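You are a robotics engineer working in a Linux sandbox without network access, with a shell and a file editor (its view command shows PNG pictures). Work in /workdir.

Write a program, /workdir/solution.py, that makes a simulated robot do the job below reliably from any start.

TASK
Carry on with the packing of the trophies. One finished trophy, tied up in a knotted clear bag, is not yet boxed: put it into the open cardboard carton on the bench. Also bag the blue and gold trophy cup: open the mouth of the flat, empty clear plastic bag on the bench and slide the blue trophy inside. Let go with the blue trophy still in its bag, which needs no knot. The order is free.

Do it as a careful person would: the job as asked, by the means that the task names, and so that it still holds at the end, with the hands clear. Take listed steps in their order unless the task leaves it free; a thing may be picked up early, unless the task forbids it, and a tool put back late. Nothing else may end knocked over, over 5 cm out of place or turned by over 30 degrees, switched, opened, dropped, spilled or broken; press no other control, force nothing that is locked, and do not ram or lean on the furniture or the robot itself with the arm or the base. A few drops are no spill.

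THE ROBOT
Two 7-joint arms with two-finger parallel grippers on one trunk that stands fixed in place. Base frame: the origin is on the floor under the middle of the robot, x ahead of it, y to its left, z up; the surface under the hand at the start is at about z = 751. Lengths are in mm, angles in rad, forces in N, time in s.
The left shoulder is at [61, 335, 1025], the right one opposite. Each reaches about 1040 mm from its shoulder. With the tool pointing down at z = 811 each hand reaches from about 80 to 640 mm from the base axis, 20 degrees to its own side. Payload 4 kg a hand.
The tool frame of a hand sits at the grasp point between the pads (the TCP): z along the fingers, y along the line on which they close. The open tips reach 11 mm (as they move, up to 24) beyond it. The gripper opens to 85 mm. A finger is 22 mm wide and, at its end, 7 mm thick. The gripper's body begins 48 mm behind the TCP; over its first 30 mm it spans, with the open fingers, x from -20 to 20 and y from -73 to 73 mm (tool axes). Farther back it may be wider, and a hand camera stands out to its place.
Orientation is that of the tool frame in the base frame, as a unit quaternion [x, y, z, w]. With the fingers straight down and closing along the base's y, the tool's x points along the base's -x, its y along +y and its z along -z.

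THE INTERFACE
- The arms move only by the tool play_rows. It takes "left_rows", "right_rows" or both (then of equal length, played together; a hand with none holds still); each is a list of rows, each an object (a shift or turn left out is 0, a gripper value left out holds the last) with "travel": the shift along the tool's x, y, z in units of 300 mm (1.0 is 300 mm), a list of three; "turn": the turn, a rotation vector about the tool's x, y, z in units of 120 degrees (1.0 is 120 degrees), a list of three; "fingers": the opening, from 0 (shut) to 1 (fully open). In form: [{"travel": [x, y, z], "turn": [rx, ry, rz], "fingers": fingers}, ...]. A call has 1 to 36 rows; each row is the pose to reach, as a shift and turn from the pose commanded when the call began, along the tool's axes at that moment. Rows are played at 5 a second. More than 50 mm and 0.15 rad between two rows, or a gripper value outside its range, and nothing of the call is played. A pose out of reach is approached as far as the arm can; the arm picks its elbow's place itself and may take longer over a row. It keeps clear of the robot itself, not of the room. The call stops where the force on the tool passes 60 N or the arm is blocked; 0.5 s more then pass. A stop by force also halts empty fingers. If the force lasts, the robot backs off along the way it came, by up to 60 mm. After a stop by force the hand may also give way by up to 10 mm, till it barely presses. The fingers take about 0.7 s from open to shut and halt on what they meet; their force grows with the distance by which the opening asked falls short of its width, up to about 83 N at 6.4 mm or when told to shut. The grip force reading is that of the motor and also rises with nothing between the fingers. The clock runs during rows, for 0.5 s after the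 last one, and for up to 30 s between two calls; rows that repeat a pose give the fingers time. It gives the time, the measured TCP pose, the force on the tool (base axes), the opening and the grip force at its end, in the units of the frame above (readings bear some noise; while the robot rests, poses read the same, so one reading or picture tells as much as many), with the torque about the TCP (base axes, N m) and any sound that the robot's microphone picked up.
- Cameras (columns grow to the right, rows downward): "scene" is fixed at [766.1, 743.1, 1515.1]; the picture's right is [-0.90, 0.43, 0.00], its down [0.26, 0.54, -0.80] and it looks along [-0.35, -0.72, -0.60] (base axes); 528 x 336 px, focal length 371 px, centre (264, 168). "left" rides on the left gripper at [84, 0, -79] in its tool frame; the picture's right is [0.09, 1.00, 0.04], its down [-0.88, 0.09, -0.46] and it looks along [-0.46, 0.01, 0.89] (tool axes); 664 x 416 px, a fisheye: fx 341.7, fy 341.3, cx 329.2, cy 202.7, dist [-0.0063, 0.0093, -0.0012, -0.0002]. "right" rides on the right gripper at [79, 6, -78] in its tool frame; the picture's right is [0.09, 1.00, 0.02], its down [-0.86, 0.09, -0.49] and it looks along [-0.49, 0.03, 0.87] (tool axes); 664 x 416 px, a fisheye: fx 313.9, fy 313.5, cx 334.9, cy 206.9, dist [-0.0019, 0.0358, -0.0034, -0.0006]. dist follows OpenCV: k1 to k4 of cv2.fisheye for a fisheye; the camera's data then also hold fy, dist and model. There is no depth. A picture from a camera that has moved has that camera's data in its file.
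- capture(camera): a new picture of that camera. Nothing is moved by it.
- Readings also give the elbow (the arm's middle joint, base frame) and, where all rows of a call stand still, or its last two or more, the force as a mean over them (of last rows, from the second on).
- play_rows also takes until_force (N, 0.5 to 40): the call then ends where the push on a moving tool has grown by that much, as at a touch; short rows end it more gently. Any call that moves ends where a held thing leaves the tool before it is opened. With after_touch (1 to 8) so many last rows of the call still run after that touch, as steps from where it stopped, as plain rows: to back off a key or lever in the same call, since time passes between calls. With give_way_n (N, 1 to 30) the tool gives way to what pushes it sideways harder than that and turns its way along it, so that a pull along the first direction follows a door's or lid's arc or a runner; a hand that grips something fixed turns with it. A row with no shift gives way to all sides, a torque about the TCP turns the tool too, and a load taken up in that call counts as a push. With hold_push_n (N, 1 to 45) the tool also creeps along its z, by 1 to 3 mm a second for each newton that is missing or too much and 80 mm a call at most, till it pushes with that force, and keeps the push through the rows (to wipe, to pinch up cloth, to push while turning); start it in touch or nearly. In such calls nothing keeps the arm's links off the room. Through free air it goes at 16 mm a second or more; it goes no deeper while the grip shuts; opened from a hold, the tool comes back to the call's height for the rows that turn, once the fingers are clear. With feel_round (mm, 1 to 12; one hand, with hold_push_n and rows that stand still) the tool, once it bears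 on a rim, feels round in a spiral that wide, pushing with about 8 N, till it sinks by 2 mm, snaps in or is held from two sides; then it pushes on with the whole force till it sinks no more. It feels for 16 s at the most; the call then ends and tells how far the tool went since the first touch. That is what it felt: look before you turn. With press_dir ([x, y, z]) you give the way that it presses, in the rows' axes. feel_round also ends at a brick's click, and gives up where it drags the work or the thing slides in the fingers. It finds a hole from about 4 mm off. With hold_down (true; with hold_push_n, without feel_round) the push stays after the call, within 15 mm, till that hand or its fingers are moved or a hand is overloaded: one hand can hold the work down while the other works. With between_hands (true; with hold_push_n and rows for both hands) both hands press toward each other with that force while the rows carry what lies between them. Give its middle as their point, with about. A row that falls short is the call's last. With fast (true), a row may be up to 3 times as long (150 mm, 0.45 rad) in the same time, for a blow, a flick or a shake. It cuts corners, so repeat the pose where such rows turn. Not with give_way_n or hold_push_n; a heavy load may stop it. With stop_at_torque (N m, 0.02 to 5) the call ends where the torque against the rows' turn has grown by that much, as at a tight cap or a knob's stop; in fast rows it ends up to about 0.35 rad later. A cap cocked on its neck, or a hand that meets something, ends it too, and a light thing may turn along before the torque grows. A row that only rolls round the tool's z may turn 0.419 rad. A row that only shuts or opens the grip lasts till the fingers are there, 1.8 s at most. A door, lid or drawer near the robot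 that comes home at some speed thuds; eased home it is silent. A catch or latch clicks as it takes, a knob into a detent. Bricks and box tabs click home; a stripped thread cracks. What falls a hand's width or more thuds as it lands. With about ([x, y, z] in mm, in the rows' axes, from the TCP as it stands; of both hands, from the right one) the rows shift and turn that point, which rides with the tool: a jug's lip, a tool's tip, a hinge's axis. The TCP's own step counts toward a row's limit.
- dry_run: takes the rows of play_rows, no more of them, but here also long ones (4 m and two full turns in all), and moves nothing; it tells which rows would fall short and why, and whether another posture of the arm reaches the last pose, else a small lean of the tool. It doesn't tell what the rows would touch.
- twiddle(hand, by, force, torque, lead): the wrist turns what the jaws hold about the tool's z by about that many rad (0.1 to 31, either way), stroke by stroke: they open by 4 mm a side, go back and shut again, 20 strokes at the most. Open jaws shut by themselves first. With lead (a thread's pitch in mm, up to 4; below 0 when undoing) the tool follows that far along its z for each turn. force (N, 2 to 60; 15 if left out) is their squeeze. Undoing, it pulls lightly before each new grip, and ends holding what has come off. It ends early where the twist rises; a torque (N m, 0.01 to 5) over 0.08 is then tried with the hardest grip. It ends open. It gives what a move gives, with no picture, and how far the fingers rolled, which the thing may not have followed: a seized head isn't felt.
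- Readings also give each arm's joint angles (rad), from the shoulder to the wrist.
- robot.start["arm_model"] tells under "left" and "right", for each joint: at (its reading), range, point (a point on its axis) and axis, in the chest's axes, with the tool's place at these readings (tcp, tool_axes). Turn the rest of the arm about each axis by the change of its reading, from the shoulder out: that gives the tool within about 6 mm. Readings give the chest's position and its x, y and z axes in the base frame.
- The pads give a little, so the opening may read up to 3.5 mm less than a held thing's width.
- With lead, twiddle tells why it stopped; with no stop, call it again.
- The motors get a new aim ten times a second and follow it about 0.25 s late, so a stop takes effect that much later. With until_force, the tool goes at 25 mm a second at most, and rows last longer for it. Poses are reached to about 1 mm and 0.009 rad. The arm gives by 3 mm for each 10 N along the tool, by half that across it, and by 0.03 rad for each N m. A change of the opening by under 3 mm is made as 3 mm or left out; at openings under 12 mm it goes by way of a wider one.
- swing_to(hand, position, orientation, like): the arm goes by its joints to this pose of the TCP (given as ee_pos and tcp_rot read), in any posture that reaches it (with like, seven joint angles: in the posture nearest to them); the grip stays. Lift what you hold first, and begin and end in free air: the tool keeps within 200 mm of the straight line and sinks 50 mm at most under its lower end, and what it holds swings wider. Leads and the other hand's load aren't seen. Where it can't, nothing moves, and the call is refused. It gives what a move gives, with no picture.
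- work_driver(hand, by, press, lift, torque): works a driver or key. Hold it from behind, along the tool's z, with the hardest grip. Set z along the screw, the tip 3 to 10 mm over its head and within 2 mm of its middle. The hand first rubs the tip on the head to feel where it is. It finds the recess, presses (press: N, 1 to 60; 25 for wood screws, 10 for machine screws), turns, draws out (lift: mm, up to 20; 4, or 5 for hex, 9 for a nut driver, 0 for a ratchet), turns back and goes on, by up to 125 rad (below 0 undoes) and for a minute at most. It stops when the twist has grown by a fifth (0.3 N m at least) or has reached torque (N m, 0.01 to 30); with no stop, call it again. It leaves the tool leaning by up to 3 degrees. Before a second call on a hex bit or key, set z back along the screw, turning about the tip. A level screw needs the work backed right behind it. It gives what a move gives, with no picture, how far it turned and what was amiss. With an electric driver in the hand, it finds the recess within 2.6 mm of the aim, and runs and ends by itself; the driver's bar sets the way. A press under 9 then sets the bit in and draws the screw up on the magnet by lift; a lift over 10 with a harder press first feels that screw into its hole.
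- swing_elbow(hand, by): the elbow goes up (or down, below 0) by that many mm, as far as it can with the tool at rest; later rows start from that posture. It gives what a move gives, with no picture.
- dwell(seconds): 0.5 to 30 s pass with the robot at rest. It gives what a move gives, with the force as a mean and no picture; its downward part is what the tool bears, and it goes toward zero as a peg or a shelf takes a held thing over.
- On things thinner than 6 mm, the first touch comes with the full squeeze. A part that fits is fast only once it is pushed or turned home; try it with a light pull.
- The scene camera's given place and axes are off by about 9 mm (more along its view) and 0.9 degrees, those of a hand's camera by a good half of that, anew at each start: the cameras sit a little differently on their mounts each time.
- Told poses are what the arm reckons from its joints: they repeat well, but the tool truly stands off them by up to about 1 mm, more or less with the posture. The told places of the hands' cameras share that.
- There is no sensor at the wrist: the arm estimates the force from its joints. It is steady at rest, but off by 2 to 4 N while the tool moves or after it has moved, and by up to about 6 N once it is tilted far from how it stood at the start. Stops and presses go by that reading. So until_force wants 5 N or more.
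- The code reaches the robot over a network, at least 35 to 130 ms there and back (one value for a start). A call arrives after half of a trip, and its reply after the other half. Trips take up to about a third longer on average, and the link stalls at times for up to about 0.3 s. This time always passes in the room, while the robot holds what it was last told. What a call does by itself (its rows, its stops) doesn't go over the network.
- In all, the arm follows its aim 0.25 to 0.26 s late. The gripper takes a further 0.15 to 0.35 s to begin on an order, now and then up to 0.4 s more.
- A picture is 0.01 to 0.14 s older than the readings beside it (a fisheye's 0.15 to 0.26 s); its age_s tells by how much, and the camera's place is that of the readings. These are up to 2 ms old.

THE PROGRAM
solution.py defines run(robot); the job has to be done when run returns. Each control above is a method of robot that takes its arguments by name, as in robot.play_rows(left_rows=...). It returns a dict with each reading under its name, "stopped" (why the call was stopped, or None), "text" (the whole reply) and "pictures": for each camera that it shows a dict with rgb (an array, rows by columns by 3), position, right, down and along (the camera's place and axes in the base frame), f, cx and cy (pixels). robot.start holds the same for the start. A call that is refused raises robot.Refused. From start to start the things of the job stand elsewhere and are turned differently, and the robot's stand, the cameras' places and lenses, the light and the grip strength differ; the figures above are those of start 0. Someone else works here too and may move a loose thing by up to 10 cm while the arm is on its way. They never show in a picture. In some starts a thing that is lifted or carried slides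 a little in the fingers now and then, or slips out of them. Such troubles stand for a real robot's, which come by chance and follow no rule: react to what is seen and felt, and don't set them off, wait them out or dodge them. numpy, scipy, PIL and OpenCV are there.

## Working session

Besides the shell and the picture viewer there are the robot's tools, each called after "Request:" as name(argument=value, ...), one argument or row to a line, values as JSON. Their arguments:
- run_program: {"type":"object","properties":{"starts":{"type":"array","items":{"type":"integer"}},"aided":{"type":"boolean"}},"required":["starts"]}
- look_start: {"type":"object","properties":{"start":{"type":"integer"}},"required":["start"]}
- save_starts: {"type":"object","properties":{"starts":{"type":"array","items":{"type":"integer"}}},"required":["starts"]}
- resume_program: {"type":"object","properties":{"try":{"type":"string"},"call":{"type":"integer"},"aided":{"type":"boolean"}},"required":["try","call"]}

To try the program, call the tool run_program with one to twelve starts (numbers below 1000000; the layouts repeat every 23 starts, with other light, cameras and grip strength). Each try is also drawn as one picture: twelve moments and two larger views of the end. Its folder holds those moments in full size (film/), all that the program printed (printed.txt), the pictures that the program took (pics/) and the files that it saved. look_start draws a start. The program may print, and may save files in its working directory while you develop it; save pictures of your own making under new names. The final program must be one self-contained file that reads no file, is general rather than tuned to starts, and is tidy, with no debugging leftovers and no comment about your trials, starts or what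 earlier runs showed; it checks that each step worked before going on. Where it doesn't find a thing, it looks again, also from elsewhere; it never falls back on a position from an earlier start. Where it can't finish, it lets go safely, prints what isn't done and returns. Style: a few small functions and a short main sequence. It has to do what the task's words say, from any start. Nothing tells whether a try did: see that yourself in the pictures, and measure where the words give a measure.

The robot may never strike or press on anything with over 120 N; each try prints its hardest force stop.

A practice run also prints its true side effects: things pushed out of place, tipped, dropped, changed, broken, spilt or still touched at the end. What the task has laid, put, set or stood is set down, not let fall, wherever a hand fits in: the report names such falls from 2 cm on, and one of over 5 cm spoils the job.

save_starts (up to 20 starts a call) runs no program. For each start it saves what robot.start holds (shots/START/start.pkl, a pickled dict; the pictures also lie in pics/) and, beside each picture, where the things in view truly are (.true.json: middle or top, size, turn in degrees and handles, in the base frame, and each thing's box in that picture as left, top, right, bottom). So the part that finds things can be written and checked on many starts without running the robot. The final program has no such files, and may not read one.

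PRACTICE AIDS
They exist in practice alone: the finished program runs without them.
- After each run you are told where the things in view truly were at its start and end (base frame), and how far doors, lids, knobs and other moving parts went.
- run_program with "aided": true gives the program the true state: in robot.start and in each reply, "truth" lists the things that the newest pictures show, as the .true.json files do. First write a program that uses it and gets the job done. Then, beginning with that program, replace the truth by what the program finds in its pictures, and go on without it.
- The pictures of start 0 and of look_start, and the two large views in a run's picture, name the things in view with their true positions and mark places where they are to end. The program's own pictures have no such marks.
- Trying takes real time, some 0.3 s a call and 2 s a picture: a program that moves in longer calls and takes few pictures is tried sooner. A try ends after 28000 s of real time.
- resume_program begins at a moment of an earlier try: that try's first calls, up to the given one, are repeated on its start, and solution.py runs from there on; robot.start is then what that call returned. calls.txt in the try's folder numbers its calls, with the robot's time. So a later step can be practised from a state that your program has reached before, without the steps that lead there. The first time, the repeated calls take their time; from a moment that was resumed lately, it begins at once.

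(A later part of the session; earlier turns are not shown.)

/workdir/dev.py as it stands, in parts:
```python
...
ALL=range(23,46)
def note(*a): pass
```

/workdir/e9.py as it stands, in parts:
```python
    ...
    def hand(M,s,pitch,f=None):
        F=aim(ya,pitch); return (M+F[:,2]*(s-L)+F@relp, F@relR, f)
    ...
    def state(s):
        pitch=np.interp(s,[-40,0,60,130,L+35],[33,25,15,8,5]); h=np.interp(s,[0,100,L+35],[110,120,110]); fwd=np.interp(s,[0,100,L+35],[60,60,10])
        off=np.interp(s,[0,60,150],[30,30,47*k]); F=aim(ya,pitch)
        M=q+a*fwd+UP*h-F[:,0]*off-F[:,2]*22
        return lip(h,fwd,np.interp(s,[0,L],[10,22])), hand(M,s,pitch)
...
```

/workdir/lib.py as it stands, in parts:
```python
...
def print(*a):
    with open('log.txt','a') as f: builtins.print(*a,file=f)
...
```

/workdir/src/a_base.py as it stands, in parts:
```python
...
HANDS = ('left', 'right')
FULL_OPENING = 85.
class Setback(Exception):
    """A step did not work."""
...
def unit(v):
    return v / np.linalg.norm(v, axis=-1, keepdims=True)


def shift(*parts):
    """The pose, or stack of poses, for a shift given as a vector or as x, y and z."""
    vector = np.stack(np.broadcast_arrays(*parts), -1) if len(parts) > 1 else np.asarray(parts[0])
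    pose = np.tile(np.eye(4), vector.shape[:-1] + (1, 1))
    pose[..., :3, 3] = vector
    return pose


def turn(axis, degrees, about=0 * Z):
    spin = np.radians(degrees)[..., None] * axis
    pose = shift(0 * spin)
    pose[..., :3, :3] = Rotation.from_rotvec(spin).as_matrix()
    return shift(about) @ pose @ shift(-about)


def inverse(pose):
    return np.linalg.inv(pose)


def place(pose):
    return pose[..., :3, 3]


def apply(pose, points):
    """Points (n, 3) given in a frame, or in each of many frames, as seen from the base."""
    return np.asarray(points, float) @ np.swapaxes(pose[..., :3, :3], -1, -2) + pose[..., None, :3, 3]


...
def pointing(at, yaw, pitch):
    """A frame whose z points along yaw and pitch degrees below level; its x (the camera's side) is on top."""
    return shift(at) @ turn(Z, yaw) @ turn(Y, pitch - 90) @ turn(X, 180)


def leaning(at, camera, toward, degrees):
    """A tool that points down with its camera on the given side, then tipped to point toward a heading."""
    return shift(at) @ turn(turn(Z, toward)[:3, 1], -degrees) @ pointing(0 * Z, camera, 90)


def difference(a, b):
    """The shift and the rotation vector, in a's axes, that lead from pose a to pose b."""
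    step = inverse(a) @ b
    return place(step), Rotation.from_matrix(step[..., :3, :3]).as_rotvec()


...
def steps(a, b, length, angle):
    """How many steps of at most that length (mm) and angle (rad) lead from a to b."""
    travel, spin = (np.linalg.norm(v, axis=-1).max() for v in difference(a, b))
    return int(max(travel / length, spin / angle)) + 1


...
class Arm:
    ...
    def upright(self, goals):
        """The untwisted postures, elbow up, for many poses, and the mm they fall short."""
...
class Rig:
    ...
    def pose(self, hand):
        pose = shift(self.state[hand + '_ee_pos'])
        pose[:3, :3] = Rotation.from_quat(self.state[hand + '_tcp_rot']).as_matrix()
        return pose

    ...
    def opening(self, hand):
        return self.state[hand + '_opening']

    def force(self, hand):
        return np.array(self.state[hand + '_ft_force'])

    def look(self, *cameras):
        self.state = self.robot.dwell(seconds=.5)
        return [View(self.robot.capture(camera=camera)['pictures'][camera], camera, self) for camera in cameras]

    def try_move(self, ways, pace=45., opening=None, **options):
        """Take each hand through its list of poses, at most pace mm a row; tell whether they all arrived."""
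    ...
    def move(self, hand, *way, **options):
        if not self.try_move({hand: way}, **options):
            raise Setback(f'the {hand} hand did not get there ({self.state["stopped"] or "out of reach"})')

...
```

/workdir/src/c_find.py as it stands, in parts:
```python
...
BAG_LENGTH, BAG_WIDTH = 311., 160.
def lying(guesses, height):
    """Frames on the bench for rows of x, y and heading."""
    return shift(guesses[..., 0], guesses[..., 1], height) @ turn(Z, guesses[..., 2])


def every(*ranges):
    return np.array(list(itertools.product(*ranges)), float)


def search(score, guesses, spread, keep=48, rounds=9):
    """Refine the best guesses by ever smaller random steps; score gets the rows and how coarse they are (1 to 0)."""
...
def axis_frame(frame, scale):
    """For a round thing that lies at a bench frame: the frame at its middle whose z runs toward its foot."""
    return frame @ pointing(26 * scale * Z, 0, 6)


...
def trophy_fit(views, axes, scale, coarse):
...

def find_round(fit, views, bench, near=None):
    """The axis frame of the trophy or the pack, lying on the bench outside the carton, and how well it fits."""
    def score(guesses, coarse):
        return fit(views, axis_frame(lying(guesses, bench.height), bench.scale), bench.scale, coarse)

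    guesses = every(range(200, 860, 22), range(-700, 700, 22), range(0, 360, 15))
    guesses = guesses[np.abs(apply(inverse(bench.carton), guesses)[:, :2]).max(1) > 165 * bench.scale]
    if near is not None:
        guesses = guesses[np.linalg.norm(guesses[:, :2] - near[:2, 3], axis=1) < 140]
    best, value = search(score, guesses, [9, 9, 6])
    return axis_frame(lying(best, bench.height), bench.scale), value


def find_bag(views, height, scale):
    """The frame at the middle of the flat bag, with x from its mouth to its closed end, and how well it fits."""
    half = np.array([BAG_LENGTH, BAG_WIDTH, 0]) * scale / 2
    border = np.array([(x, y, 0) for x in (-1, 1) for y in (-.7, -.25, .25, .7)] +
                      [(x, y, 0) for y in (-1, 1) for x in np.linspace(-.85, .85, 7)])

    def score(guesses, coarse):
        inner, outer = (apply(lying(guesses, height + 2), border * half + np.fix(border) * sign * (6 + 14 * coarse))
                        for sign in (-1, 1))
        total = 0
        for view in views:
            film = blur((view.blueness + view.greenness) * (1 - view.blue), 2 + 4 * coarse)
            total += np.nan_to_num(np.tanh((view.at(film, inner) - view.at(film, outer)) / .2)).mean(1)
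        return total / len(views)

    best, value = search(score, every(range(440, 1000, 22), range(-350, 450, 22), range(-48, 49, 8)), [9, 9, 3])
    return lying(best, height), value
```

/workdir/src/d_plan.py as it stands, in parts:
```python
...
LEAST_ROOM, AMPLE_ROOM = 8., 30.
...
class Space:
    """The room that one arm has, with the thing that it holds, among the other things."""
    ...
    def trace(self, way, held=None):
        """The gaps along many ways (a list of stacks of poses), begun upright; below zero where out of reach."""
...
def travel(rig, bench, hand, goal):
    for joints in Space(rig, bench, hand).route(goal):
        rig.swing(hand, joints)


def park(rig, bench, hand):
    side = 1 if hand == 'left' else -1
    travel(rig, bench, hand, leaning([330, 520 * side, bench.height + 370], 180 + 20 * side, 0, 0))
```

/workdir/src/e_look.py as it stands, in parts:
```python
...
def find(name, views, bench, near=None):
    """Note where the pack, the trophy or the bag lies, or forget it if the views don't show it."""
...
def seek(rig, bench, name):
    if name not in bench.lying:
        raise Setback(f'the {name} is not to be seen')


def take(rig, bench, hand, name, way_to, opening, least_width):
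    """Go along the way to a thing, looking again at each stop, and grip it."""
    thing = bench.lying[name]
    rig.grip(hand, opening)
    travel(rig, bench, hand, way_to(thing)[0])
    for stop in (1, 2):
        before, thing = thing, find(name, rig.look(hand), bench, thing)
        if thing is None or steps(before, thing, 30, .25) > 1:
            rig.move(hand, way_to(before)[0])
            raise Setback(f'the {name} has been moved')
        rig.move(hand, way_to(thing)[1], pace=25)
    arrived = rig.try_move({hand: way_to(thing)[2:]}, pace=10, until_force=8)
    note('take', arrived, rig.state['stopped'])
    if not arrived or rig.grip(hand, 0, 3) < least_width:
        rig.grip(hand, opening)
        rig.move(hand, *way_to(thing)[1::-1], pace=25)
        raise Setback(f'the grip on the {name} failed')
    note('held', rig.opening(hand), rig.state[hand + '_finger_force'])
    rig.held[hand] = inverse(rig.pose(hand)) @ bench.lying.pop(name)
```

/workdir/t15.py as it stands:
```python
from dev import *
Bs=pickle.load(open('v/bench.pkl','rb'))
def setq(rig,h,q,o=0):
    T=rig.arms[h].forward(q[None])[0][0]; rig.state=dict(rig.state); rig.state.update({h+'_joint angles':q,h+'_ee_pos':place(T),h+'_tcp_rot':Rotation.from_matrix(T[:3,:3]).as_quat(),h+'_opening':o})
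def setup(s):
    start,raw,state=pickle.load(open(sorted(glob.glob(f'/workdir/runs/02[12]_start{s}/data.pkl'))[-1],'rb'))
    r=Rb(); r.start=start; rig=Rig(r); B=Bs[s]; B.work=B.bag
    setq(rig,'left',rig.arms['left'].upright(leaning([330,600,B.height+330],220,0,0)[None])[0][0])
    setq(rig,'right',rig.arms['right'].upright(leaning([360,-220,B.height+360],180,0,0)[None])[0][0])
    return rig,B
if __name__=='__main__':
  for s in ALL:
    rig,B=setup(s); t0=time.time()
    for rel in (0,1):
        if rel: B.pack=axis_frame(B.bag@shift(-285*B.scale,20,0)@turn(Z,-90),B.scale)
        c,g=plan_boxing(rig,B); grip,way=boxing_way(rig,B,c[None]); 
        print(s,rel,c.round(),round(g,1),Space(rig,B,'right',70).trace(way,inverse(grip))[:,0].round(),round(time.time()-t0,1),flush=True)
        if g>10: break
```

View /workdir/v/s2.png

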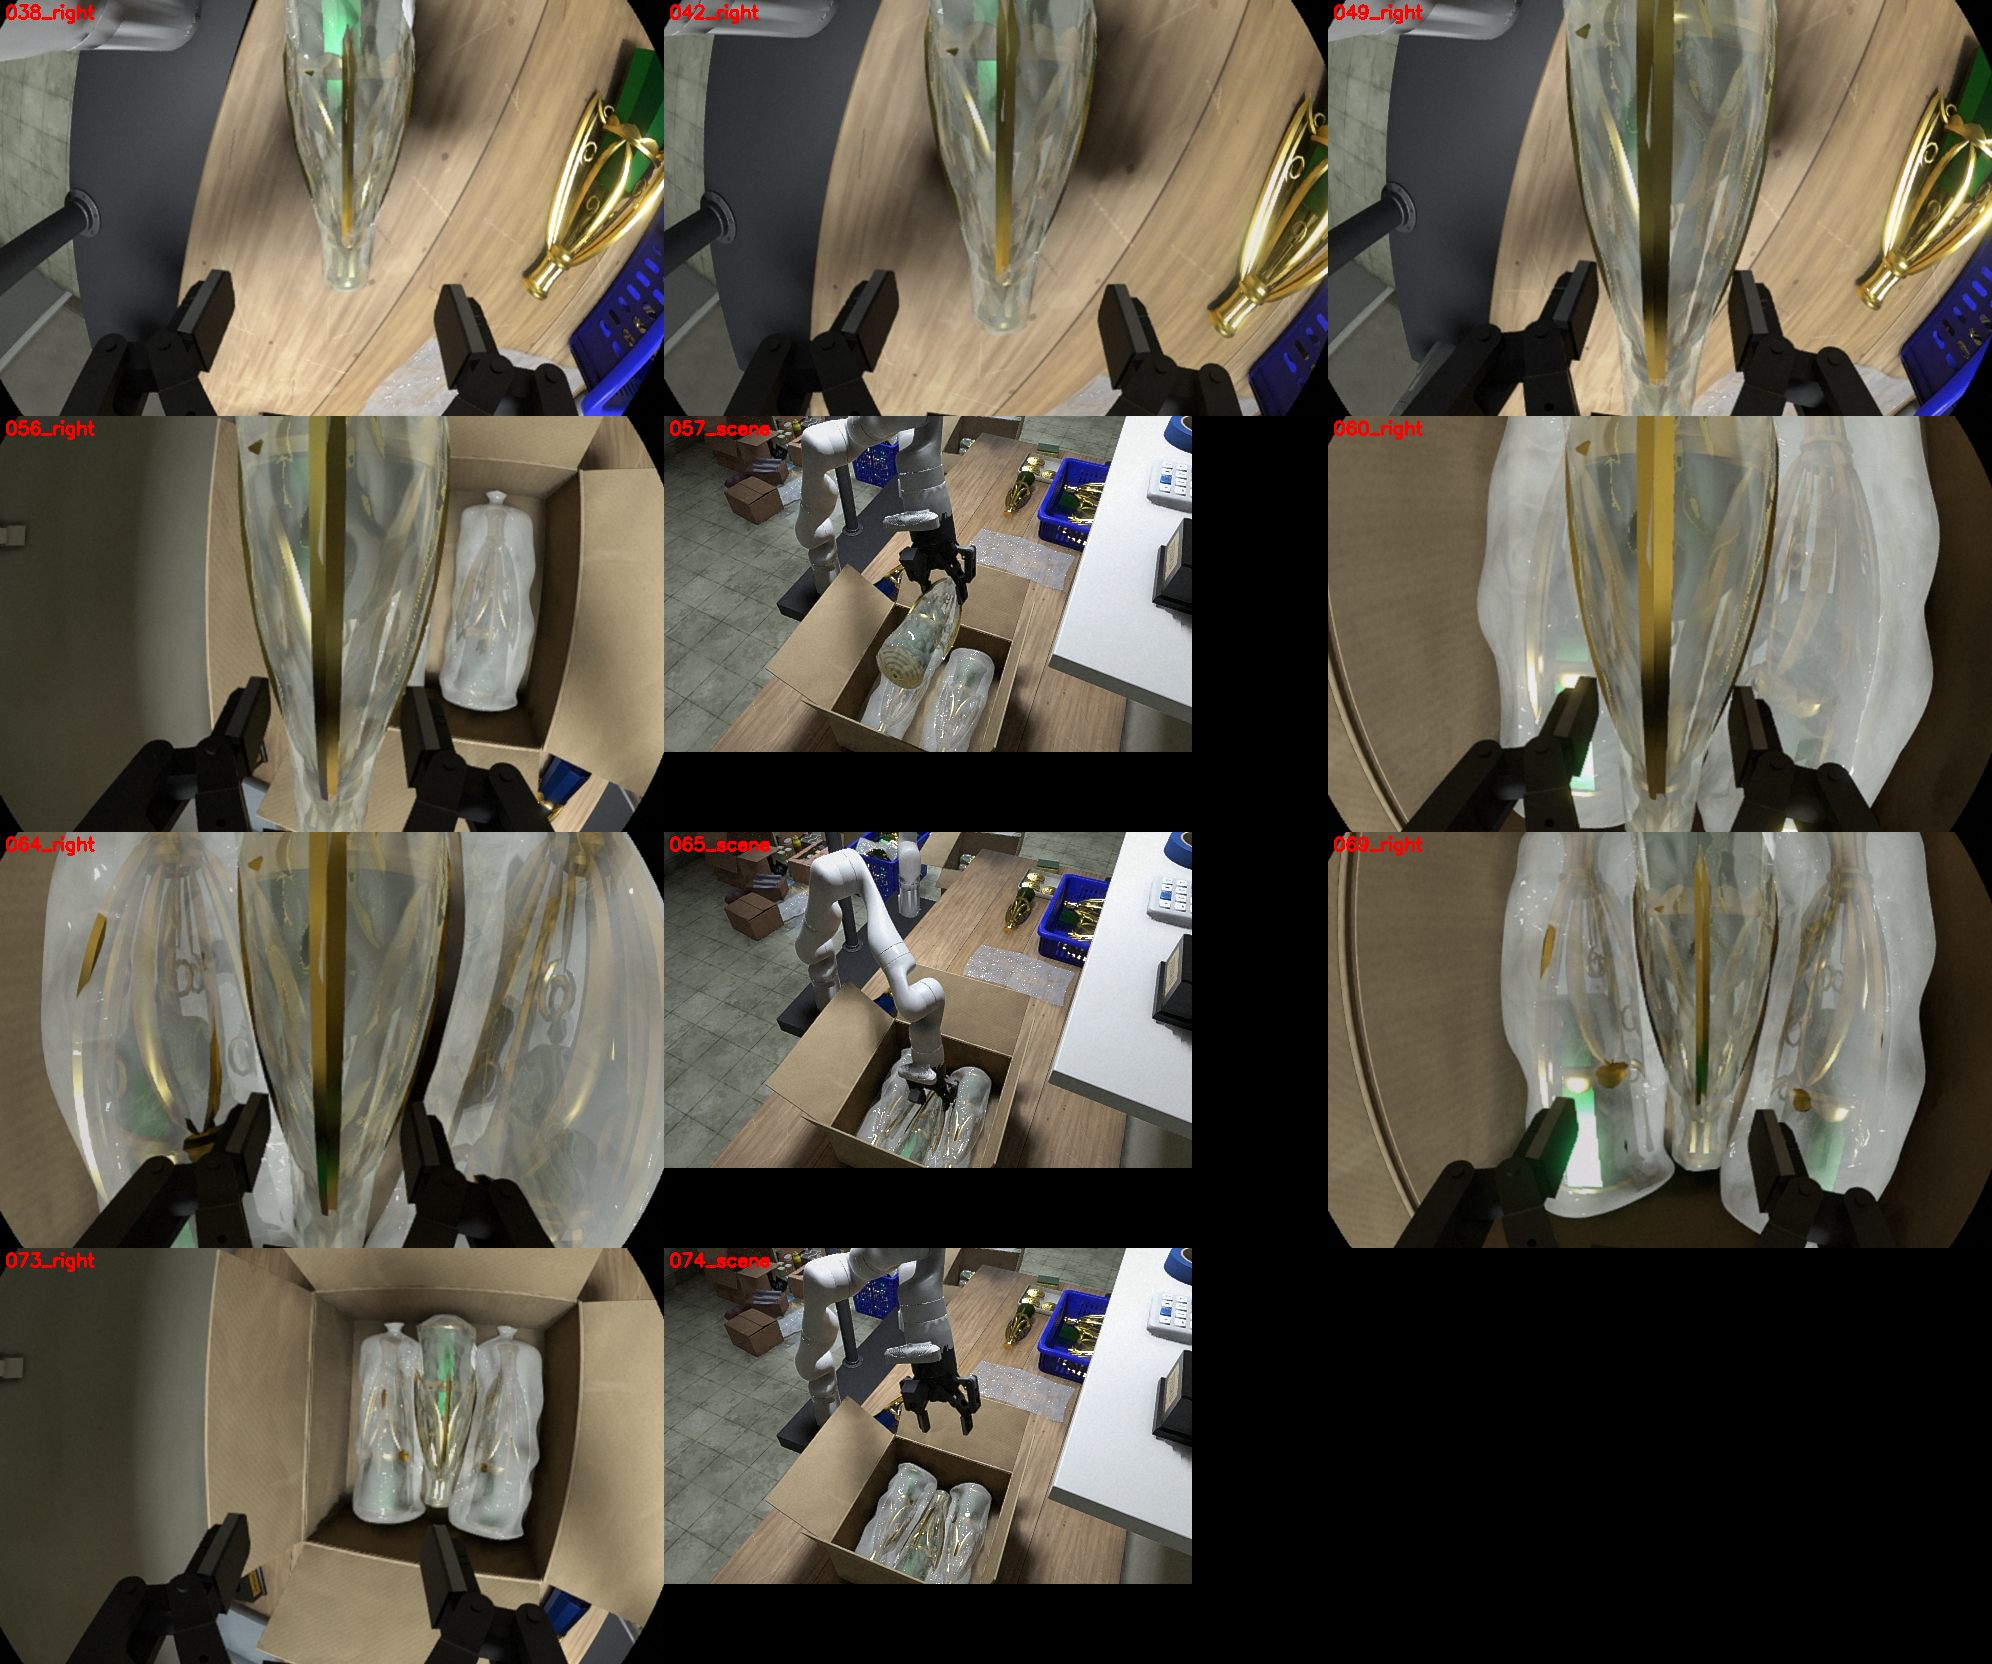

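View /workdir/v/s.png

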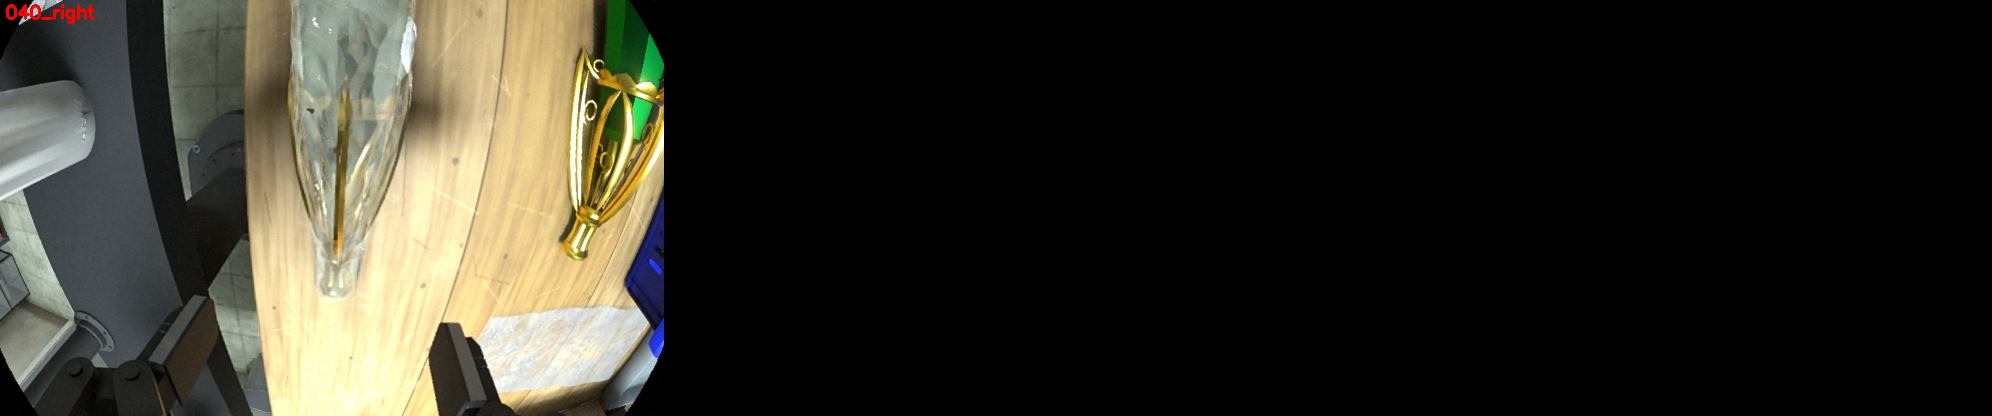

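```bash
cd /workdir && python - <<'EOF'
s=open('src/c_find.py').read()
a=s.index('def find_round'); b=s.index('def find_bag')
s=s[:a]+'''def find_round(fit, views, bench, near=None):
    """The axis frame of the trophy or the pack, lying on the bench outside the carton, and how well it fits."""
    def score(guesses, coarse):
        axes = axis_frame(lying(guesses, bench.height), bench.scale)
        moved = 0 if near is None else np.linalg.norm(apply(axes - near, [100 * Z, -100 * Z]), axis=2).max(1)
        return fit(views, axes, bench.scale, coarse) - np.interp(moved, [20, 100], [0, .1])

    guesses = every(range(200, 860, 22), range(-700, 700, 22), range(0, 360, 15))
    guesses = guesses[np.abs(apply(inverse(bench.carton), guesses)[:, :2]).max(1) > 165 * bench.scale]
    if near is not None:
        guesses = guesses[np.linalg.norm(guesses[:, :2] - near[:2, 3], axis=1) < 140]
    best, value = search(score, guesses, [9, 9, 6])
    return axis_frame(lying(best, bench.height), bench.scale), value


'''+s[b:]
open('src/c_find.py','w').write(s)
s=open('src/e_look.py').read()
a=s.index('def take')
s=s[:a]+'''def take(rig, bench, hand, name, way_to, opening, least_width):
    """Go along the way to a thing, looking again at both stops on it, and grip it."""
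    def look_again(before):
        now = find(name, rig.look(hand), bench, before)
        if now is None or steps(before, now, 30, .25) > 1:
            rig.move(hand, way_to(before)[0])
            raise Setback(f'the {name} is no longer where it was')
        return now

    rig.grip(hand, opening)
    travel(rig, bench, hand, way_to(bench.lying[name])[0])
    from_above = look_again(bench.lying[name])
    rig.move(hand, way_to(from_above)[1], pace=25)
    thing = look_again(from_above)
    thing = thing @ shift(difference(thing, from_above)[0] * Z)
    rig.move(hand, way_to(thing)[1])
    arrived = rig.try_move({hand: way_to(thing)[2:]}, pace=10, until_force=8)
    note('take', arrived, rig.state['stopped'])
    if not arrived or rig.grip(hand, 0, 3) < least_width:
        rig.grip(hand, opening)
        rig.move(hand, *way_to(thing)[1::-1], pace=25)
        raise Setback(f'the grip on the {name} failed')
    note('held', rig.opening(hand), rig.state[hand + '_finger_force'])
    del bench.lying[name]
    rig.held[hand] = inverse(rig.pose(hand)) @ thing
'''
open('src/e_look.py','w').write(s)
EOF
cat > src/f_pack.py <<'EOF'


# ---------------------------------------------------------------- boxing the pack

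def top_grip(scale, tilt):
    """The tool's pose in a round thing's axis frame for a grip from above, leaning over the foot by tilt."""
    return shift(9 * scale, 0, 42 * scale) @ turn(Y, -84 - tilt) @ turn(Z, 180)


def descent(thing, scale, tilt):
    """The way down to a grip from above; it begins where the camera sees the whole thing."""
    grip = thing @ top_grip(scale, tilt)
    return [shift(130 * Z) @ thing @ top_grip(scale, np.maximum(tilt, 30)), shift(25 * Z) @ grip @ shift(-45 * Z), grip]


def boxing_way(rig, bench, choices):
    """For rows of choices: the way from above the carton down into the gap along its middle."""
    tilt, yaw, roll, pitch, along, spare, up, back, aside, lean = choices.T
    pack = bench.carton @ shift(along, 0, 35 * bench.scale + spare) @ pointing(0 * Z, yaw, pitch + 5) @ turn(Z, roll)
    laid = pack @ top_grip(bench.scale, tilt)
    out = unit((place(bench.carton) - rig.arms['right'].shoulder) * [1, 1, 0])
    offset = np.stack([335 * bench.scale + up, back, aside], -1) @ [Z, -out, np.cross(out, Z)]
    return [shift(offset) @ turn(np.cross(out, Z), lean, place(laid)) @ laid, shift(75 * Z) @ laid, laid]


def plan_boxing(rig, bench):
    """The best choice for boxing_way and its least gap."""
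    picking, laying = (Space(rig, bench, 'right', opening, 'pack') for opening in (FULL_OPENING, 70))

    def gaps(choices):
        tilt = choices[:, 0]
        return np.vstack([picking.trace(descent(bench.lying['pack'], bench.scale, tilt)),
                          laying.trace(boxing_way(rig, bench, choices), inverse(top_grip(bench.scale, tilt)))])

    def score(choices, _):
        tilt, yaw = choices.T[:2]
        awkward = np.column_stack([tilt / 25, np.maximum(np.abs(tilt - 19) - 19, 0), (yaw - 180 * np.round(yaw / 180)) / 4,
                                   (yaw - 180) / 90, choices[:, 2:] / [15, 3, 10, 4, 25, 100, 60, 25]])
        gap = gaps(choices)
        return gap.min(0) + gap.mean(0) + 3 * np.minimum(gap.min(0) - 2 * LEAST_ROOM, 0) - (awkward ** 2).sum(1)

    choices = every([0, 12, 24, 36], [0, 180], range(-45, 46, 15), [0], [0], [0], [0], [0, 60, 120], [0], [0, 15, 30])
    best, _ = search(score, choices, [5, 3, 7, 2, 5, 3, 15, 20, 20, 6], keep=30, rounds=8)
    return best, gaps(best[None]).min()


def box_pack(rig, bench):
    seek(rig, bench, 'pack')
    park(rig, bench, 'left')
    choice, gap = plan_boxing(rig, bench)
    above, low, laid = boxing_way(rig, bench, choice)
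    note('plan', choice.round(), gap)
    take(rig, bench, 'right', 'pack', lambda pack: descent(pack, bench.scale, choice[0]), FULL_OPENING, 35)
    rig.move('right', *descent(rig.pose('right') @ rig.held['right'], bench.scale, choice[0])[:1], pace=20)
    rig.look('right')
    travel(rig, bench, 'right', above)
    rig.look('right', 'scene')
    rig.move('right', low, pace=25)
    rig.try_move({'right': [laid]}, pace=10, until_force=6)
    note('laid', (place(rig.pose('right') @ rig.held['right'])[2] - bench.height) / bench.scale, rig.force('right'), rig.opening('right'), rig.state['stopped'])
    rig.grip('right', rig.opening('right') + 12)
    rig.held['right'] = None
    rig.move('right', low, pace=15)
    rig.move('right', above, pace=30)
    rig.look('right')
EOF
cat > src/g_bag.py <<'EOF'


# ---------------------------------------------------------------- bagging the trophy

TROPHY_LENGTH = 227.
RIM_OPENING = 24.


def rim_grip(scale, side):
    """The tool's pose in the trophy's axis frame for a grip on the right (1) or left (-1) wall of its cup."""
    return shift(7, 28 * scale * side, -113 * scale) @ turn(X, 6 * side) @ turn(Y, -14) @ shift(10 * Z)


def rim_way(trophy, scale, side):
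    grip = trophy @ rim_grip(scale, side)
    return [shift(90 * Z) @ grip @ shift(-45 * Z), grip @ shift(-58 * Z), grip]


def lip_frame(bench):
    """The frame on the bench at the place to pinch, just inside the bag's mouth, with x into the bag."""
    return bench.lying['bag'] @ shift(17 - BAG_LENGTH * bench.scale / 2, -2, 0)


def feeding_poses(lip, scale, depth):
    """The left hand's pose and the trophy's axis frame when its foot is that far into the mouth."""
    length = TROPHY_LENGTH * scale
    tip = lip @ shift(np.interp(depth, [100, length + 35, length + 50], [60, 10, 0]), 0,
                      np.interp(depth, [0, 100, length + 35, length + 50], [110, 120, 110, 102]))
    pitch = np.interp(depth, [-40, 0, 60, 130, length + 35], [33, 25, 15, 8, 5])
    below = np.interp(depth, [60, 150], [30, 47 * scale])
    return (tip @ leaning(0 * Z, 180, 180, np.interp(depth, [0, length], [10, 22])) @ shift(-24 * Z),
            tip @ pointing(0 * Z, 0, pitch) @ shift(-below - 4, 0, depth - 22 - length / 2))


def plan_bagging(rig, bench):
    """The wall by which to take the trophy, and the least gap on the way with it."""
    sides, space = np.array([1, -1]), Space(rig, bench, 'right', RIM_OPENING, 'trophy')
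    grips = rim_grip(bench.scale, sides)
    feeding = [feeding_poses(lip_frame(bench), bench.scale, depth)[1] @ grips for depth in (-40, 0, 60, 130, 280)]
    gaps = np.vstack([space.trace(rim_way(bench.lying['trophy'], bench.scale, sides)), space.trace(feeding)])
    note(gaps.T.round())
    best = np.argmax(gaps.min(0) + 4 * sides)
    return sides[best], gaps.min(0)[best]


def pinch_lip(rig, bench):
    """Pinch up the upper sheet of the bag at its mouth with the left hand."""
    for attempt in range(4):
        down = lip_frame(bench) @ leaning(0 * Z, 180, 0, 0)
        rig.grip('left', 42 * bench.scale)
        travel(rig, bench, 'left', shift(130 * Z) @ down @ shift(-40 * X))
        find('bag', rig.look('left'), bench, bench.lying['bag'])
        down = lip_frame(bench) @ leaning(0 * Z, 180, 0, 0)
        rig.move('left', shift(50 * Z) @ down, pace=30)
        rig.move('left', shift(28 * Z) @ down)
        rig.grip('left', 42 * bench.scale, 5, hold_push_n=4)
        rig.grip('left', 0, hold_push_n=4)
        note('pinch', rig.opening('left'), rig.force('left'), place(rig.pose('left'))[2] - bench.height)
        rig.try_move({'left': [shift(80 * Z) @ down]}, pace=15)
        if rig.opening('left') > .7:
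            return
    raise Setback('the mouth of the bag could not be pinched')


def measure_held(rig, bench):
    """The trophy's axis frame in the right hand, as the cameras show it."""
    views, tool, held = rig.look(*HANDS), rig.pose('right'), rig.held['right']

    def slid(guesses):
        return shift(guesses[..., :3]) @ turn(X, guesses[..., 3]) @ turn(Y, guesses[..., 4]) @ held

    best, fit = search(lambda guesses, coarse: trophy_fit(views, tool @ slid(guesses), bench.scale, coarse / 2),
                       every([-6, 0, 6], [0], [-6, 0, 6, 12], range(-9, 10, 3), range(-30, 16, 3)), [3, 2, 3, 2, 2], keep=12)
    note('in hand', best, fit)
    return slid(best)


def bag_trophy(rig, bench):
    side, gap = plan_bagging(rig, bench)
    take(rig, bench, 'right', 'trophy', lambda trophy: rim_way(trophy, bench.scale, side), RIM_OPENING, 3)
    rig.move('right', shift(70 * Z) @ rig.pose('right'), pace=20)
    rig.look('right')
    grip = inverse(rig.held['right'])
    travel(rig, bench, 'right', shift(-40, -150, 20) @ feeding_poses(lip_frame(bench), bench.scale, -40)[1] @ grip)
EOF
cat > t16.py <<'EOF'
from t15 import *
import dev
dev.note=print
for s in ALL:
    rig,B=setup(s); B.lying=dict(bag=B.bag,trophy=B.trophy,pack=B.pack)
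    c,g=plan_boxing(rig,B); print(s,c.round(),round(g,1))
    del B.lying['pack']
    print(plan_bagging(rig,B))
EOF
python t16.py
```

```text
23 [  9. 180.  -5.   1.  -1.   0.   4.  32.   4.   2.] 18.4
[[  -4.  -14.   -3.   16.   18.   26.   30.   30.   30.   30.   25. -116. -270. -291. -277. -233.]
 [  30.   30.   30.   30.    8.  -24.   30.   30.   30.   24.   17.   22.   29.   30.   30.   30.]]
(np.int64(-1), np.float64(-24.399802052285146))
24 [ 16. 179.   2.   1.  -1.   1.  -6.  -9. -11.  18.] 21.3
[[ 30.  30.  30.  30.  30.  30.  30.  30.  30.  30.  30.  30.  30.  30.  30.  30.]
 [ 30.  30.  30.  30.  30. -16.  30.  30.  30.  30.  30.  30.  30.  30.  30.  30.]]
(np.int64(1), np.float64(30.0))
25 [ 16. 180.   1.   1.  -1.   1.  -0. -15.  -6.  15.] 21.2
[[ 30.  30.  30.  30.  30.  30.  30.  30.  30.  30.  30.  30.  30.  30.  30.  30.]
 [ 30.  30.  30.  30.  30. -10.  30.  30.  30.  30.  30.  28.  30.  30.  30.  30.]]
(np.int64(1), np.float64(30.0))
26 [  5. 182.   8.  -1.  -1.   3.   0.  28.   3.  24.] 20.5
[[ 30.  30.  30.  30.  30.  30.  30.  30.  30.  30.  30.  30.  30.  30.  30.  30.]
 [ 30.  30.  30. -22. -59. -98.  30.  30.  30.  30.  30.  30.  30.  30.  30.  30.]]
(np.int64(1), np.float64(30.0))
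27 [ 41.  -7.  47.  -0.  -3.  -6.  20. 150.  -4.   6.] -32.0
[[  30.   30.   30.   30.   30.   30.   30.   30.   30.   30.   30.   30.   30.   30.   30.   30.]
 [  30.   30.   30.  -81. -135. -194.   30.   30.   30.   30.   30.   30.   30.   30.   30.   30.]]
(np.int64(1), np.float64(30.0))
28 [  2. 181.  -2.   1.  -1.  -0.   2. -11.  -6.  14.] 20.5
[[  30.   30.   30.   30.   30.   30.   30.   30.   30.   30.   30.   30.  -31. -109. -156. -167.]
 [  30.   30.   -3.  -44.  -63.  -83.   30.   30.   30.   30.   30.   30.   30.   30.   30.   30.]]
(np.int64(-1), np.float64(-83.18119644997138))
29 [ 18. 179. -15.  -2.  -0.   2.  -3.  17.   7.  26.] 19.4
[[  30.   30.   30.   30.   30.   30.   30.   30.   30.   30.   30.   30.   30.   30.   30.   30.]
 [  30.   30.   -0.  -70. -106. -147.   30.   30.   30.   30.   25.   28.   30.   30.   30.   30.]]
(np.int64(1), np.float64(30.0))
30 [  9. 180.  -5.   1.  -1.   0.  -8.  -0.   1.  11.] 21.2
[[ -44.  -28.  -23.  -18.  -17.  -14.   -2.   -8.  -13.   -5.    4.   24.   30.  -65. -145. -185.]
 [  30.   30.   30.   23.   -6.  -31.    5.   -0.   -5.   -1.    2.    6.    5.   19.   30.   30.]]
(np.int64(-1), np.float64(-30.725853171009767))
31 [  4.  -1.  -2.   1.   1.   1.   2. -11.   0.  25.] 21.3
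[[ 30.  30.  30.  30.  30.  30.  30.  30.  30.  30.  30.  30.  30.  30.  -6. -31.]
 [ 30.  30.  30.  30.  30.  30.  30.  30.  30.  30.  30.  30.  30.  30.  30.  30.]]
(np.int64(-1), np.float64(30.0))
32 [  2. 180.  13.   0.  -1.   1.   0.   5.  -4.  14.] 18.2
[[ -40.  -44.  -40.  -38.  -30.  -44.   30.   30.   30.   30.   19.  -80. -229. -251. -239. -201.]
 [  30.   30.   30.   30.   17.  -19.   30.   30.   26.   17.   11.   15.   21.   30.   30.   30.]]
(np.int64(-1), np.float64(-18.581564473209966))
33 [ 23. 178.   8.  -1.  -7.   5. -24. -17.  14.  34.] 14.5
[[30. 30. 30. 30. 30. 30. 30. 30. 30. 30. 30. 30. 30. 30. 30. 30.]
 [30. 30. 30. 30. 30. 17. 30. 30. 30. 30. 30. 30. 30. 30. 30. 30.]]
(np.int64(1), np.float64(30.0))
34 [  1. 180.   7.  -0.  -1.   1. -15.  67.   6.  16.] 20.2
[[  30.   30.   30.   30.   30.   30.   30.   26.   22.   26.   25.   23.   22.   30.  -18.  -55.]
 [  30.   27.  -47.  -92. -114. -141.   26.   21.   13.   11.    4.    4.    9.   26.   30.   30.]]
(np.int64(1), np.float64(-55.25145207538901))
35 [ 14. 180.   0.   0.  -1.  -0.   2.   3.   6.  27.] 17.9
[[  30.   30.   30.   30.   30.   30.   30.   30.   30.   29.   12. -147. -244. -219. -175. -121.]
 [ -27.  -81. -110. -117. -128. -138.   30.   23.   15.    3.   -4.   -1.    4.   20.   30.   30.]]
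(np.int64(-1), np.float64(-137.54112571359772))
36 [  2. 180. -20.   1.  -1.   0.   2.  49. -27.  14.] 18.2
[[  30.   30.   30.   30.   12.  -23.   30.   30.   30.   30.  -86. -270. -375. -337. -273. -193.]
 [ -31.  -71.  -87.  -84.  -87.  -90.   30.   29.   21.   16.    4.    8.   14.   30.   30.   30.]]
(np.int64(-1), np.float64(-89.79405732546972))
37 [ 20. 178. -29.  -1.  -1.   3.  -1.  22.  17.  24.] 20.9
[[ 30.  30.  30.  30.  30.  30.  23.  17.  13.  18.  24.  30.  30.  30.  30. -10.]
 [ 30.  30.  30.  13. -25. -63.  16.  11.   6.   8.   4.   6.   4.  21.  30.  30.]]
(np.int64(1), np.float64(-9.58401463036327))
38 [ 17. 180.  12.   1.  -0.   3. -13.   5.   8.  29.] 20.8
[[  30.   30.   30.   30.   30.   30.   30.   30.   30.   30.   30.   30.   30.  -53. -111. -132.]
 [  30.   30.   30.   30.   18.  -20.   30.   30.   30.   30.   30.   30.   30.   30.   30.   30.]]
(np.int64(-1), np.float64(-19.534661126544073))
39 [ 14. 181.   4.   1.  -1.   0.   2.  -3.   2.  12.] 20.5
[[  30.   30.   30.   30.   30.   30.   30.   30.   30.   30.   30.   30.   26.  -47.  -92. -105.]
 [  30.   30.   30.  -14.  -46.  -78.   30.   30.   30.   30.   30.   30.   30.   30.   30.   30.]]
(np.int64(-1), np.float64(-77.74076664864737))
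40 [ 16. 180. -11.   1.  -1.  -0.   4.   6.   9.  24.] 18.4
[[  30.   30.   30.   30.    1.  -27.   30.   30.   30.   30. -152. -350. -464. -426. -353. -258.]
 [ -21.  -52.  -63.  -59.  -61.  -63.   30.   30.   30.   26.   14.   20.   27.   30.   30.   30.]]
(np.int64(-1), np.float64(-63.0039424433528))
41 [  2. 181.   0.   1.  -1.  -0.   4.  -2.  -7.   0.] 18.2
[[ -17.  -15.  -26.   -4.  -11.  -21.   30.   30.   30.   30. -276. -437. -505. -421. -314. -205.]
 [  18.   30.   30.   30.   30.   23.   30.   30.   30.   30.   30.   30.   30.   30.    0.  -34.]]
(np.int64(-1), np.float64(-34.43282824445994))
42 [ 5.  0.  1.  1.  1.  0.  0. 21. 21. 22.] 21.2
[[-18. -16. -16. -15. -20.   0.   8.   2.  -3.   3.   9.  17.  15.  29.  30.  13.]
 [ 30.  30.  30.  30.  30.  30.   9.   4.  -1.  -1.  -1.  -2.  -0.  16.  30.  30.]]
(np.int64(-1), np.float64(-1.63270357583594))
43 [11.  0. -0.  1.  1. -0. -2. -3.  5. 28.] 18.7
[[  30.   30.   30.   30.   30.   30.   30.   30.   27.   27.   15. -139. -258. -243. -204. -150.]
 [   1.  -57.  -89. -100. -110. -120.   24.   18.    8.    3.   -9.   -7.   -2.   15.   28.   30.]]
(np.int64(-1), np.float64(-120.14695441447574))
44 [ 19.   6.  -7.  -3.   7.   5. -11.  -9.  50.  38.] 5.7
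[[-151.  -58.   14.   21.   20.   19.   30.   30.   30.   30.   30.   30.   30.   30.   30.   30.]
 [  30.   30.   30.   30.   30.   30.   30.   30.   30.   30.   29.   30.   28.   30.   30.   30.]]
(np.int64(-1), np.float64(28.486767571677163))
45 [ 14. 180.   1.   0.  -1.   0.  -2.   4.   4.  21.] 17.9
[[  30.   30.   12.  -23.  -51.  -75.   30.   30.   30.   30.   30. -146. -273. -275. -246. -195.]
 [-123.  -13.   30.   30.   30.   30.   30.   30.   30.   30.   30.   30.   30.   30.   30.   30.]]
(np.int64(-1), np.float64(-123.12489259114551))
```

```bash
cd /workdir && cat > t17.py <<'EOF'
from t15 import *
for s in (41,35,37):
    rig,B=setup(s); B.lying=dict(bag=B.bag,trophy=B.trophy); a=rig.arms['right']
    for side in (1,-1):
        print(s,side)
        W=np.array(rim_way(B.trophy,B.scale,side)+[feeding_poses(lip_frame(B),B.scale,d)[1]@rim_grip(B.scale,side) for d in (-40,0,60,130,200,280)])
        q,sh=a.upright(W); w=place(W)-310*W[:,:3,2]
        for i in range(len(W)): print('  ',q[i],sh[i].round(),w[i].round(),np.linalg.norm(w[i]-a.shoulder).round())
EOF
python t17.py
```

```text
41 1
   [-0.73  1.07  0.    1.33 -0.63  1.82  2.69] 0.0 [ 494. -717.  995.] 577.0
   [-0.74  1.25  0.    1.24 -0.61  1.76  2.75] 0.0 [ 496. -729.  910.] 597.0
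   [-0.68  1.23  0.    1.41 -0.65  1.62  2.82] 0.0 [ 486. -676.  890.] 560.0
   [ 1.35  0.18  0.01  2.24  1.08  0.84 -2.19] 0.0 [ 122.  -55. 1205.] 338.0
   [ 1.38  0.4   0.01  2.36  1.47  0.87 -2.7 ] 0.0 [ 114.  -54. 1121.] 301.0
   [ 1.29  0.72 -0.03  2.4   1.83  1.08 -2.97] 51.0 [ 132.  -56. 1026.] 288.0
   [1.17 0.98 0.01 2.34 2.03 1.26 2.95] 0.0 [173. -60. 950.] 305.0
   [1.04 1.06 0.01 2.27 2.16 1.31 2.96] 0.0 [218. -65. 923.] 327.0
   [0.91 1.12 0.02 2.17 2.28 1.32 2.97] 7.0 [267. -71. 896.] 358.0
41 -1
   [-0.91  0.96  0.    1.66 -0.64  1.64  2.83] 0.0 [ 369. -727.  995.] 498.0
   [-0.93  1.15  0.    1.57 -0.63  1.56  2.9 ] 0.0 [ 368. -739.  910.] 520.0
   [-0.85  1.16  0.    1.71 -0.7   1.43  2.97] 0.0 [ 370. -685.  890.] 485.0
   [ 1.38  0.4   0.    1.9   0.87  1.1  -2.07] 0.0 [ 135.   61. 1205.] 440.0
   [ 1.4   0.56  0.    1.99  1.1   1.06 -2.39] 0.0 [ 126.   62. 1121.] 413.0
   [ 1.36  0.78  0.    2.03  1.38  1.1  -2.73] 0.0 [ 145.   60. 1026.] 403.0
   [ 1.26  0.98  0.01  1.98  1.59  1.17 -2.93] 0.0 [186.  55. 950.] 416.0
   [ 1.15  1.05  0.01  1.92  1.71  1.18 -2.96] 0.0 [230.  50. 923.] 432.0
   [ 1.04  1.13  0.01  1.84  1.82  1.19 -2.95] 0.0 [280.  45. 896.] 456.0
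35 1
   [-0.6   0.92  0.    1.82 -0.83  1.49  2.81] 0.0 [ 439. -590.  993.] 456.0
   [-0.62  1.12  0.    1.74 -0.83  1.41  2.91] 0.0 [ 440. -602.  908.] 477.0
   [-0.53  1.15 -0.    1.83 -0.94  1.31  2.97] 5.0 [ 436. -548.  888.] 451.0
   [ 1.42  0.32  0.    2.05  1.09  0.79 -2.07] 0.0 [ 112.   18. 1201.] 397.0
   [ 1.44  0.5   0.    2.15  1.49  0.82 -2.55] 0.0 [ 104.   17. 1118.] 366.0
   [ 1.39  0.76  0.    2.17  1.84  0.99 -2.94] 0.0 [ 123.   19. 1024.] 358.0
   [ 1.25  0.97 -0.04  2.1   2.04  1.18 -2.97] 31.0 [164.  22. 948.] 379.0
   [ 1.14  1.05 -0.04  2.02  2.15  1.21 -2.97] 28.0 [208.  26. 921.] 402.0
   [ 1.04  1.12 -0.04  1.91  2.25  1.2  -2.97] 20.0 [258.  31. 895.] 434.0
35 -1
   [-0.8   0.85 -0.02  2.15 -0.89  1.3   2.97] 15.0 [ 315. -585.  993.] 356.0
   [-0.77  1.08  0.06  2.08 -0.94  1.26 -2.97] 32.0 [ 313. -597.  908.] 381.0
   [-0.68  1.15  0.01  2.15 -1.09  1.16 -2.97] 3.0 [ 321. -543.  888.] 359.0
   [ 1.48  0.53  0.    1.68  0.87  1.1  -1.93] 0.0 [ 101.  133. 1201.] 501.0
   [ 1.5   0.66  0.    1.77  1.11  1.05 -2.24] 0.0 [  93.  132. 1118.] 476.0
   [ 1.46  0.86  0.    1.79  1.39  1.09 -2.55] 0.0 [ 112.  134. 1024.] 471.0
   [ 1.37  1.03  0.    1.73  1.59  1.15 -2.72] 0.0 [153. 137. 948.] 486.0
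   [ 1.29  1.11  0.    1.66  1.68  1.14 -2.73] 0.0 [197. 141. 921.] 505.0
   [ 1.2   1.18  0.    1.56  1.77  1.12 -2.72] 0.0 [247. 146. 895.] 531.0
37 1
   [-0.83  0.66  0.    1.81 -0.72  1.72  2.68] 0.0 [ 366. -664. 1112.] 456.0
   [-0.85  0.85  0.    1.81 -0.7   1.59  2.81] 0.0 [ 366. -676. 1026.] 456.0
   [-0.76  0.85  0.    1.95 -0.78  1.46  2.88] 0.0 [ 367. -621. 1006.] 419.0
   [ 1.5   0.12  0.    1.81  0.82  1.14 -1.73] 0.0 [  83.   12. 1333.] 464.0
   [ 1.53  0.22  0.    2.    1.08  1.04 -2.07] 0.0 [  72.   12. 1245.] 411.0
   [ 1.49  0.42  0.    2.14  1.46  1.02 -2.5 ] 0.0 [  89.   13. 1145.] 369.0
   [ 1.37  0.65  0.    2.18  1.78  1.1  -2.83] 0.0 [ 130.   14. 1061.] 357.0
   [ 1.24  0.73  0.    2.14  1.94  1.1  -2.89] 0.0 [ 179.   16. 1034.] 369.0
   [ 1.1   0.81  0.    2.06  2.08  1.09 -2.9 ] 0.0 [ 236.   18. 1013.] 393.0
37 -1
   [-1.07  0.53  0.    2.12 -0.69  1.6   2.83] 0.0 [ 234. -646. 1112.] 366.0
   [-1.09  0.76 -0.    2.13 -0.68  1.42  2.97] 2.0 [ 231. -658. 1026.] 364.0
   [-1.02  0.8  -0.05  2.25 -0.8   1.26  2.97] 25.0 [ 245. -605. 1006.] 326.0
   [ 1.53  0.4   0.    1.43  0.76  1.43 -1.72] 0.0 [  78.  136. 1333.] 563.0
   [ 1.55  0.47  0.    1.61  0.93  1.31 -1.97] 0.0 [  68.  136. 1245.] 520.0
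   [ 1.52  0.62  0.    1.73  1.18  1.24 -2.26] 0.0 [  85.  136. 1145.] 487.0
   [ 1.43  0.79  0.    1.76  1.4   1.22 -2.49] 0.0 [ 126.  138. 1061.] 478.0
   [ 1.33  0.85  0.    1.73  1.51  1.18 -2.53] 0.0 [ 175.  139. 1034.] 487.0
   [ 1.22  0.92  0.    1.66  1.62  1.14 -2.53] 0.0 [ 232.  141. 1013.] 505.0
```

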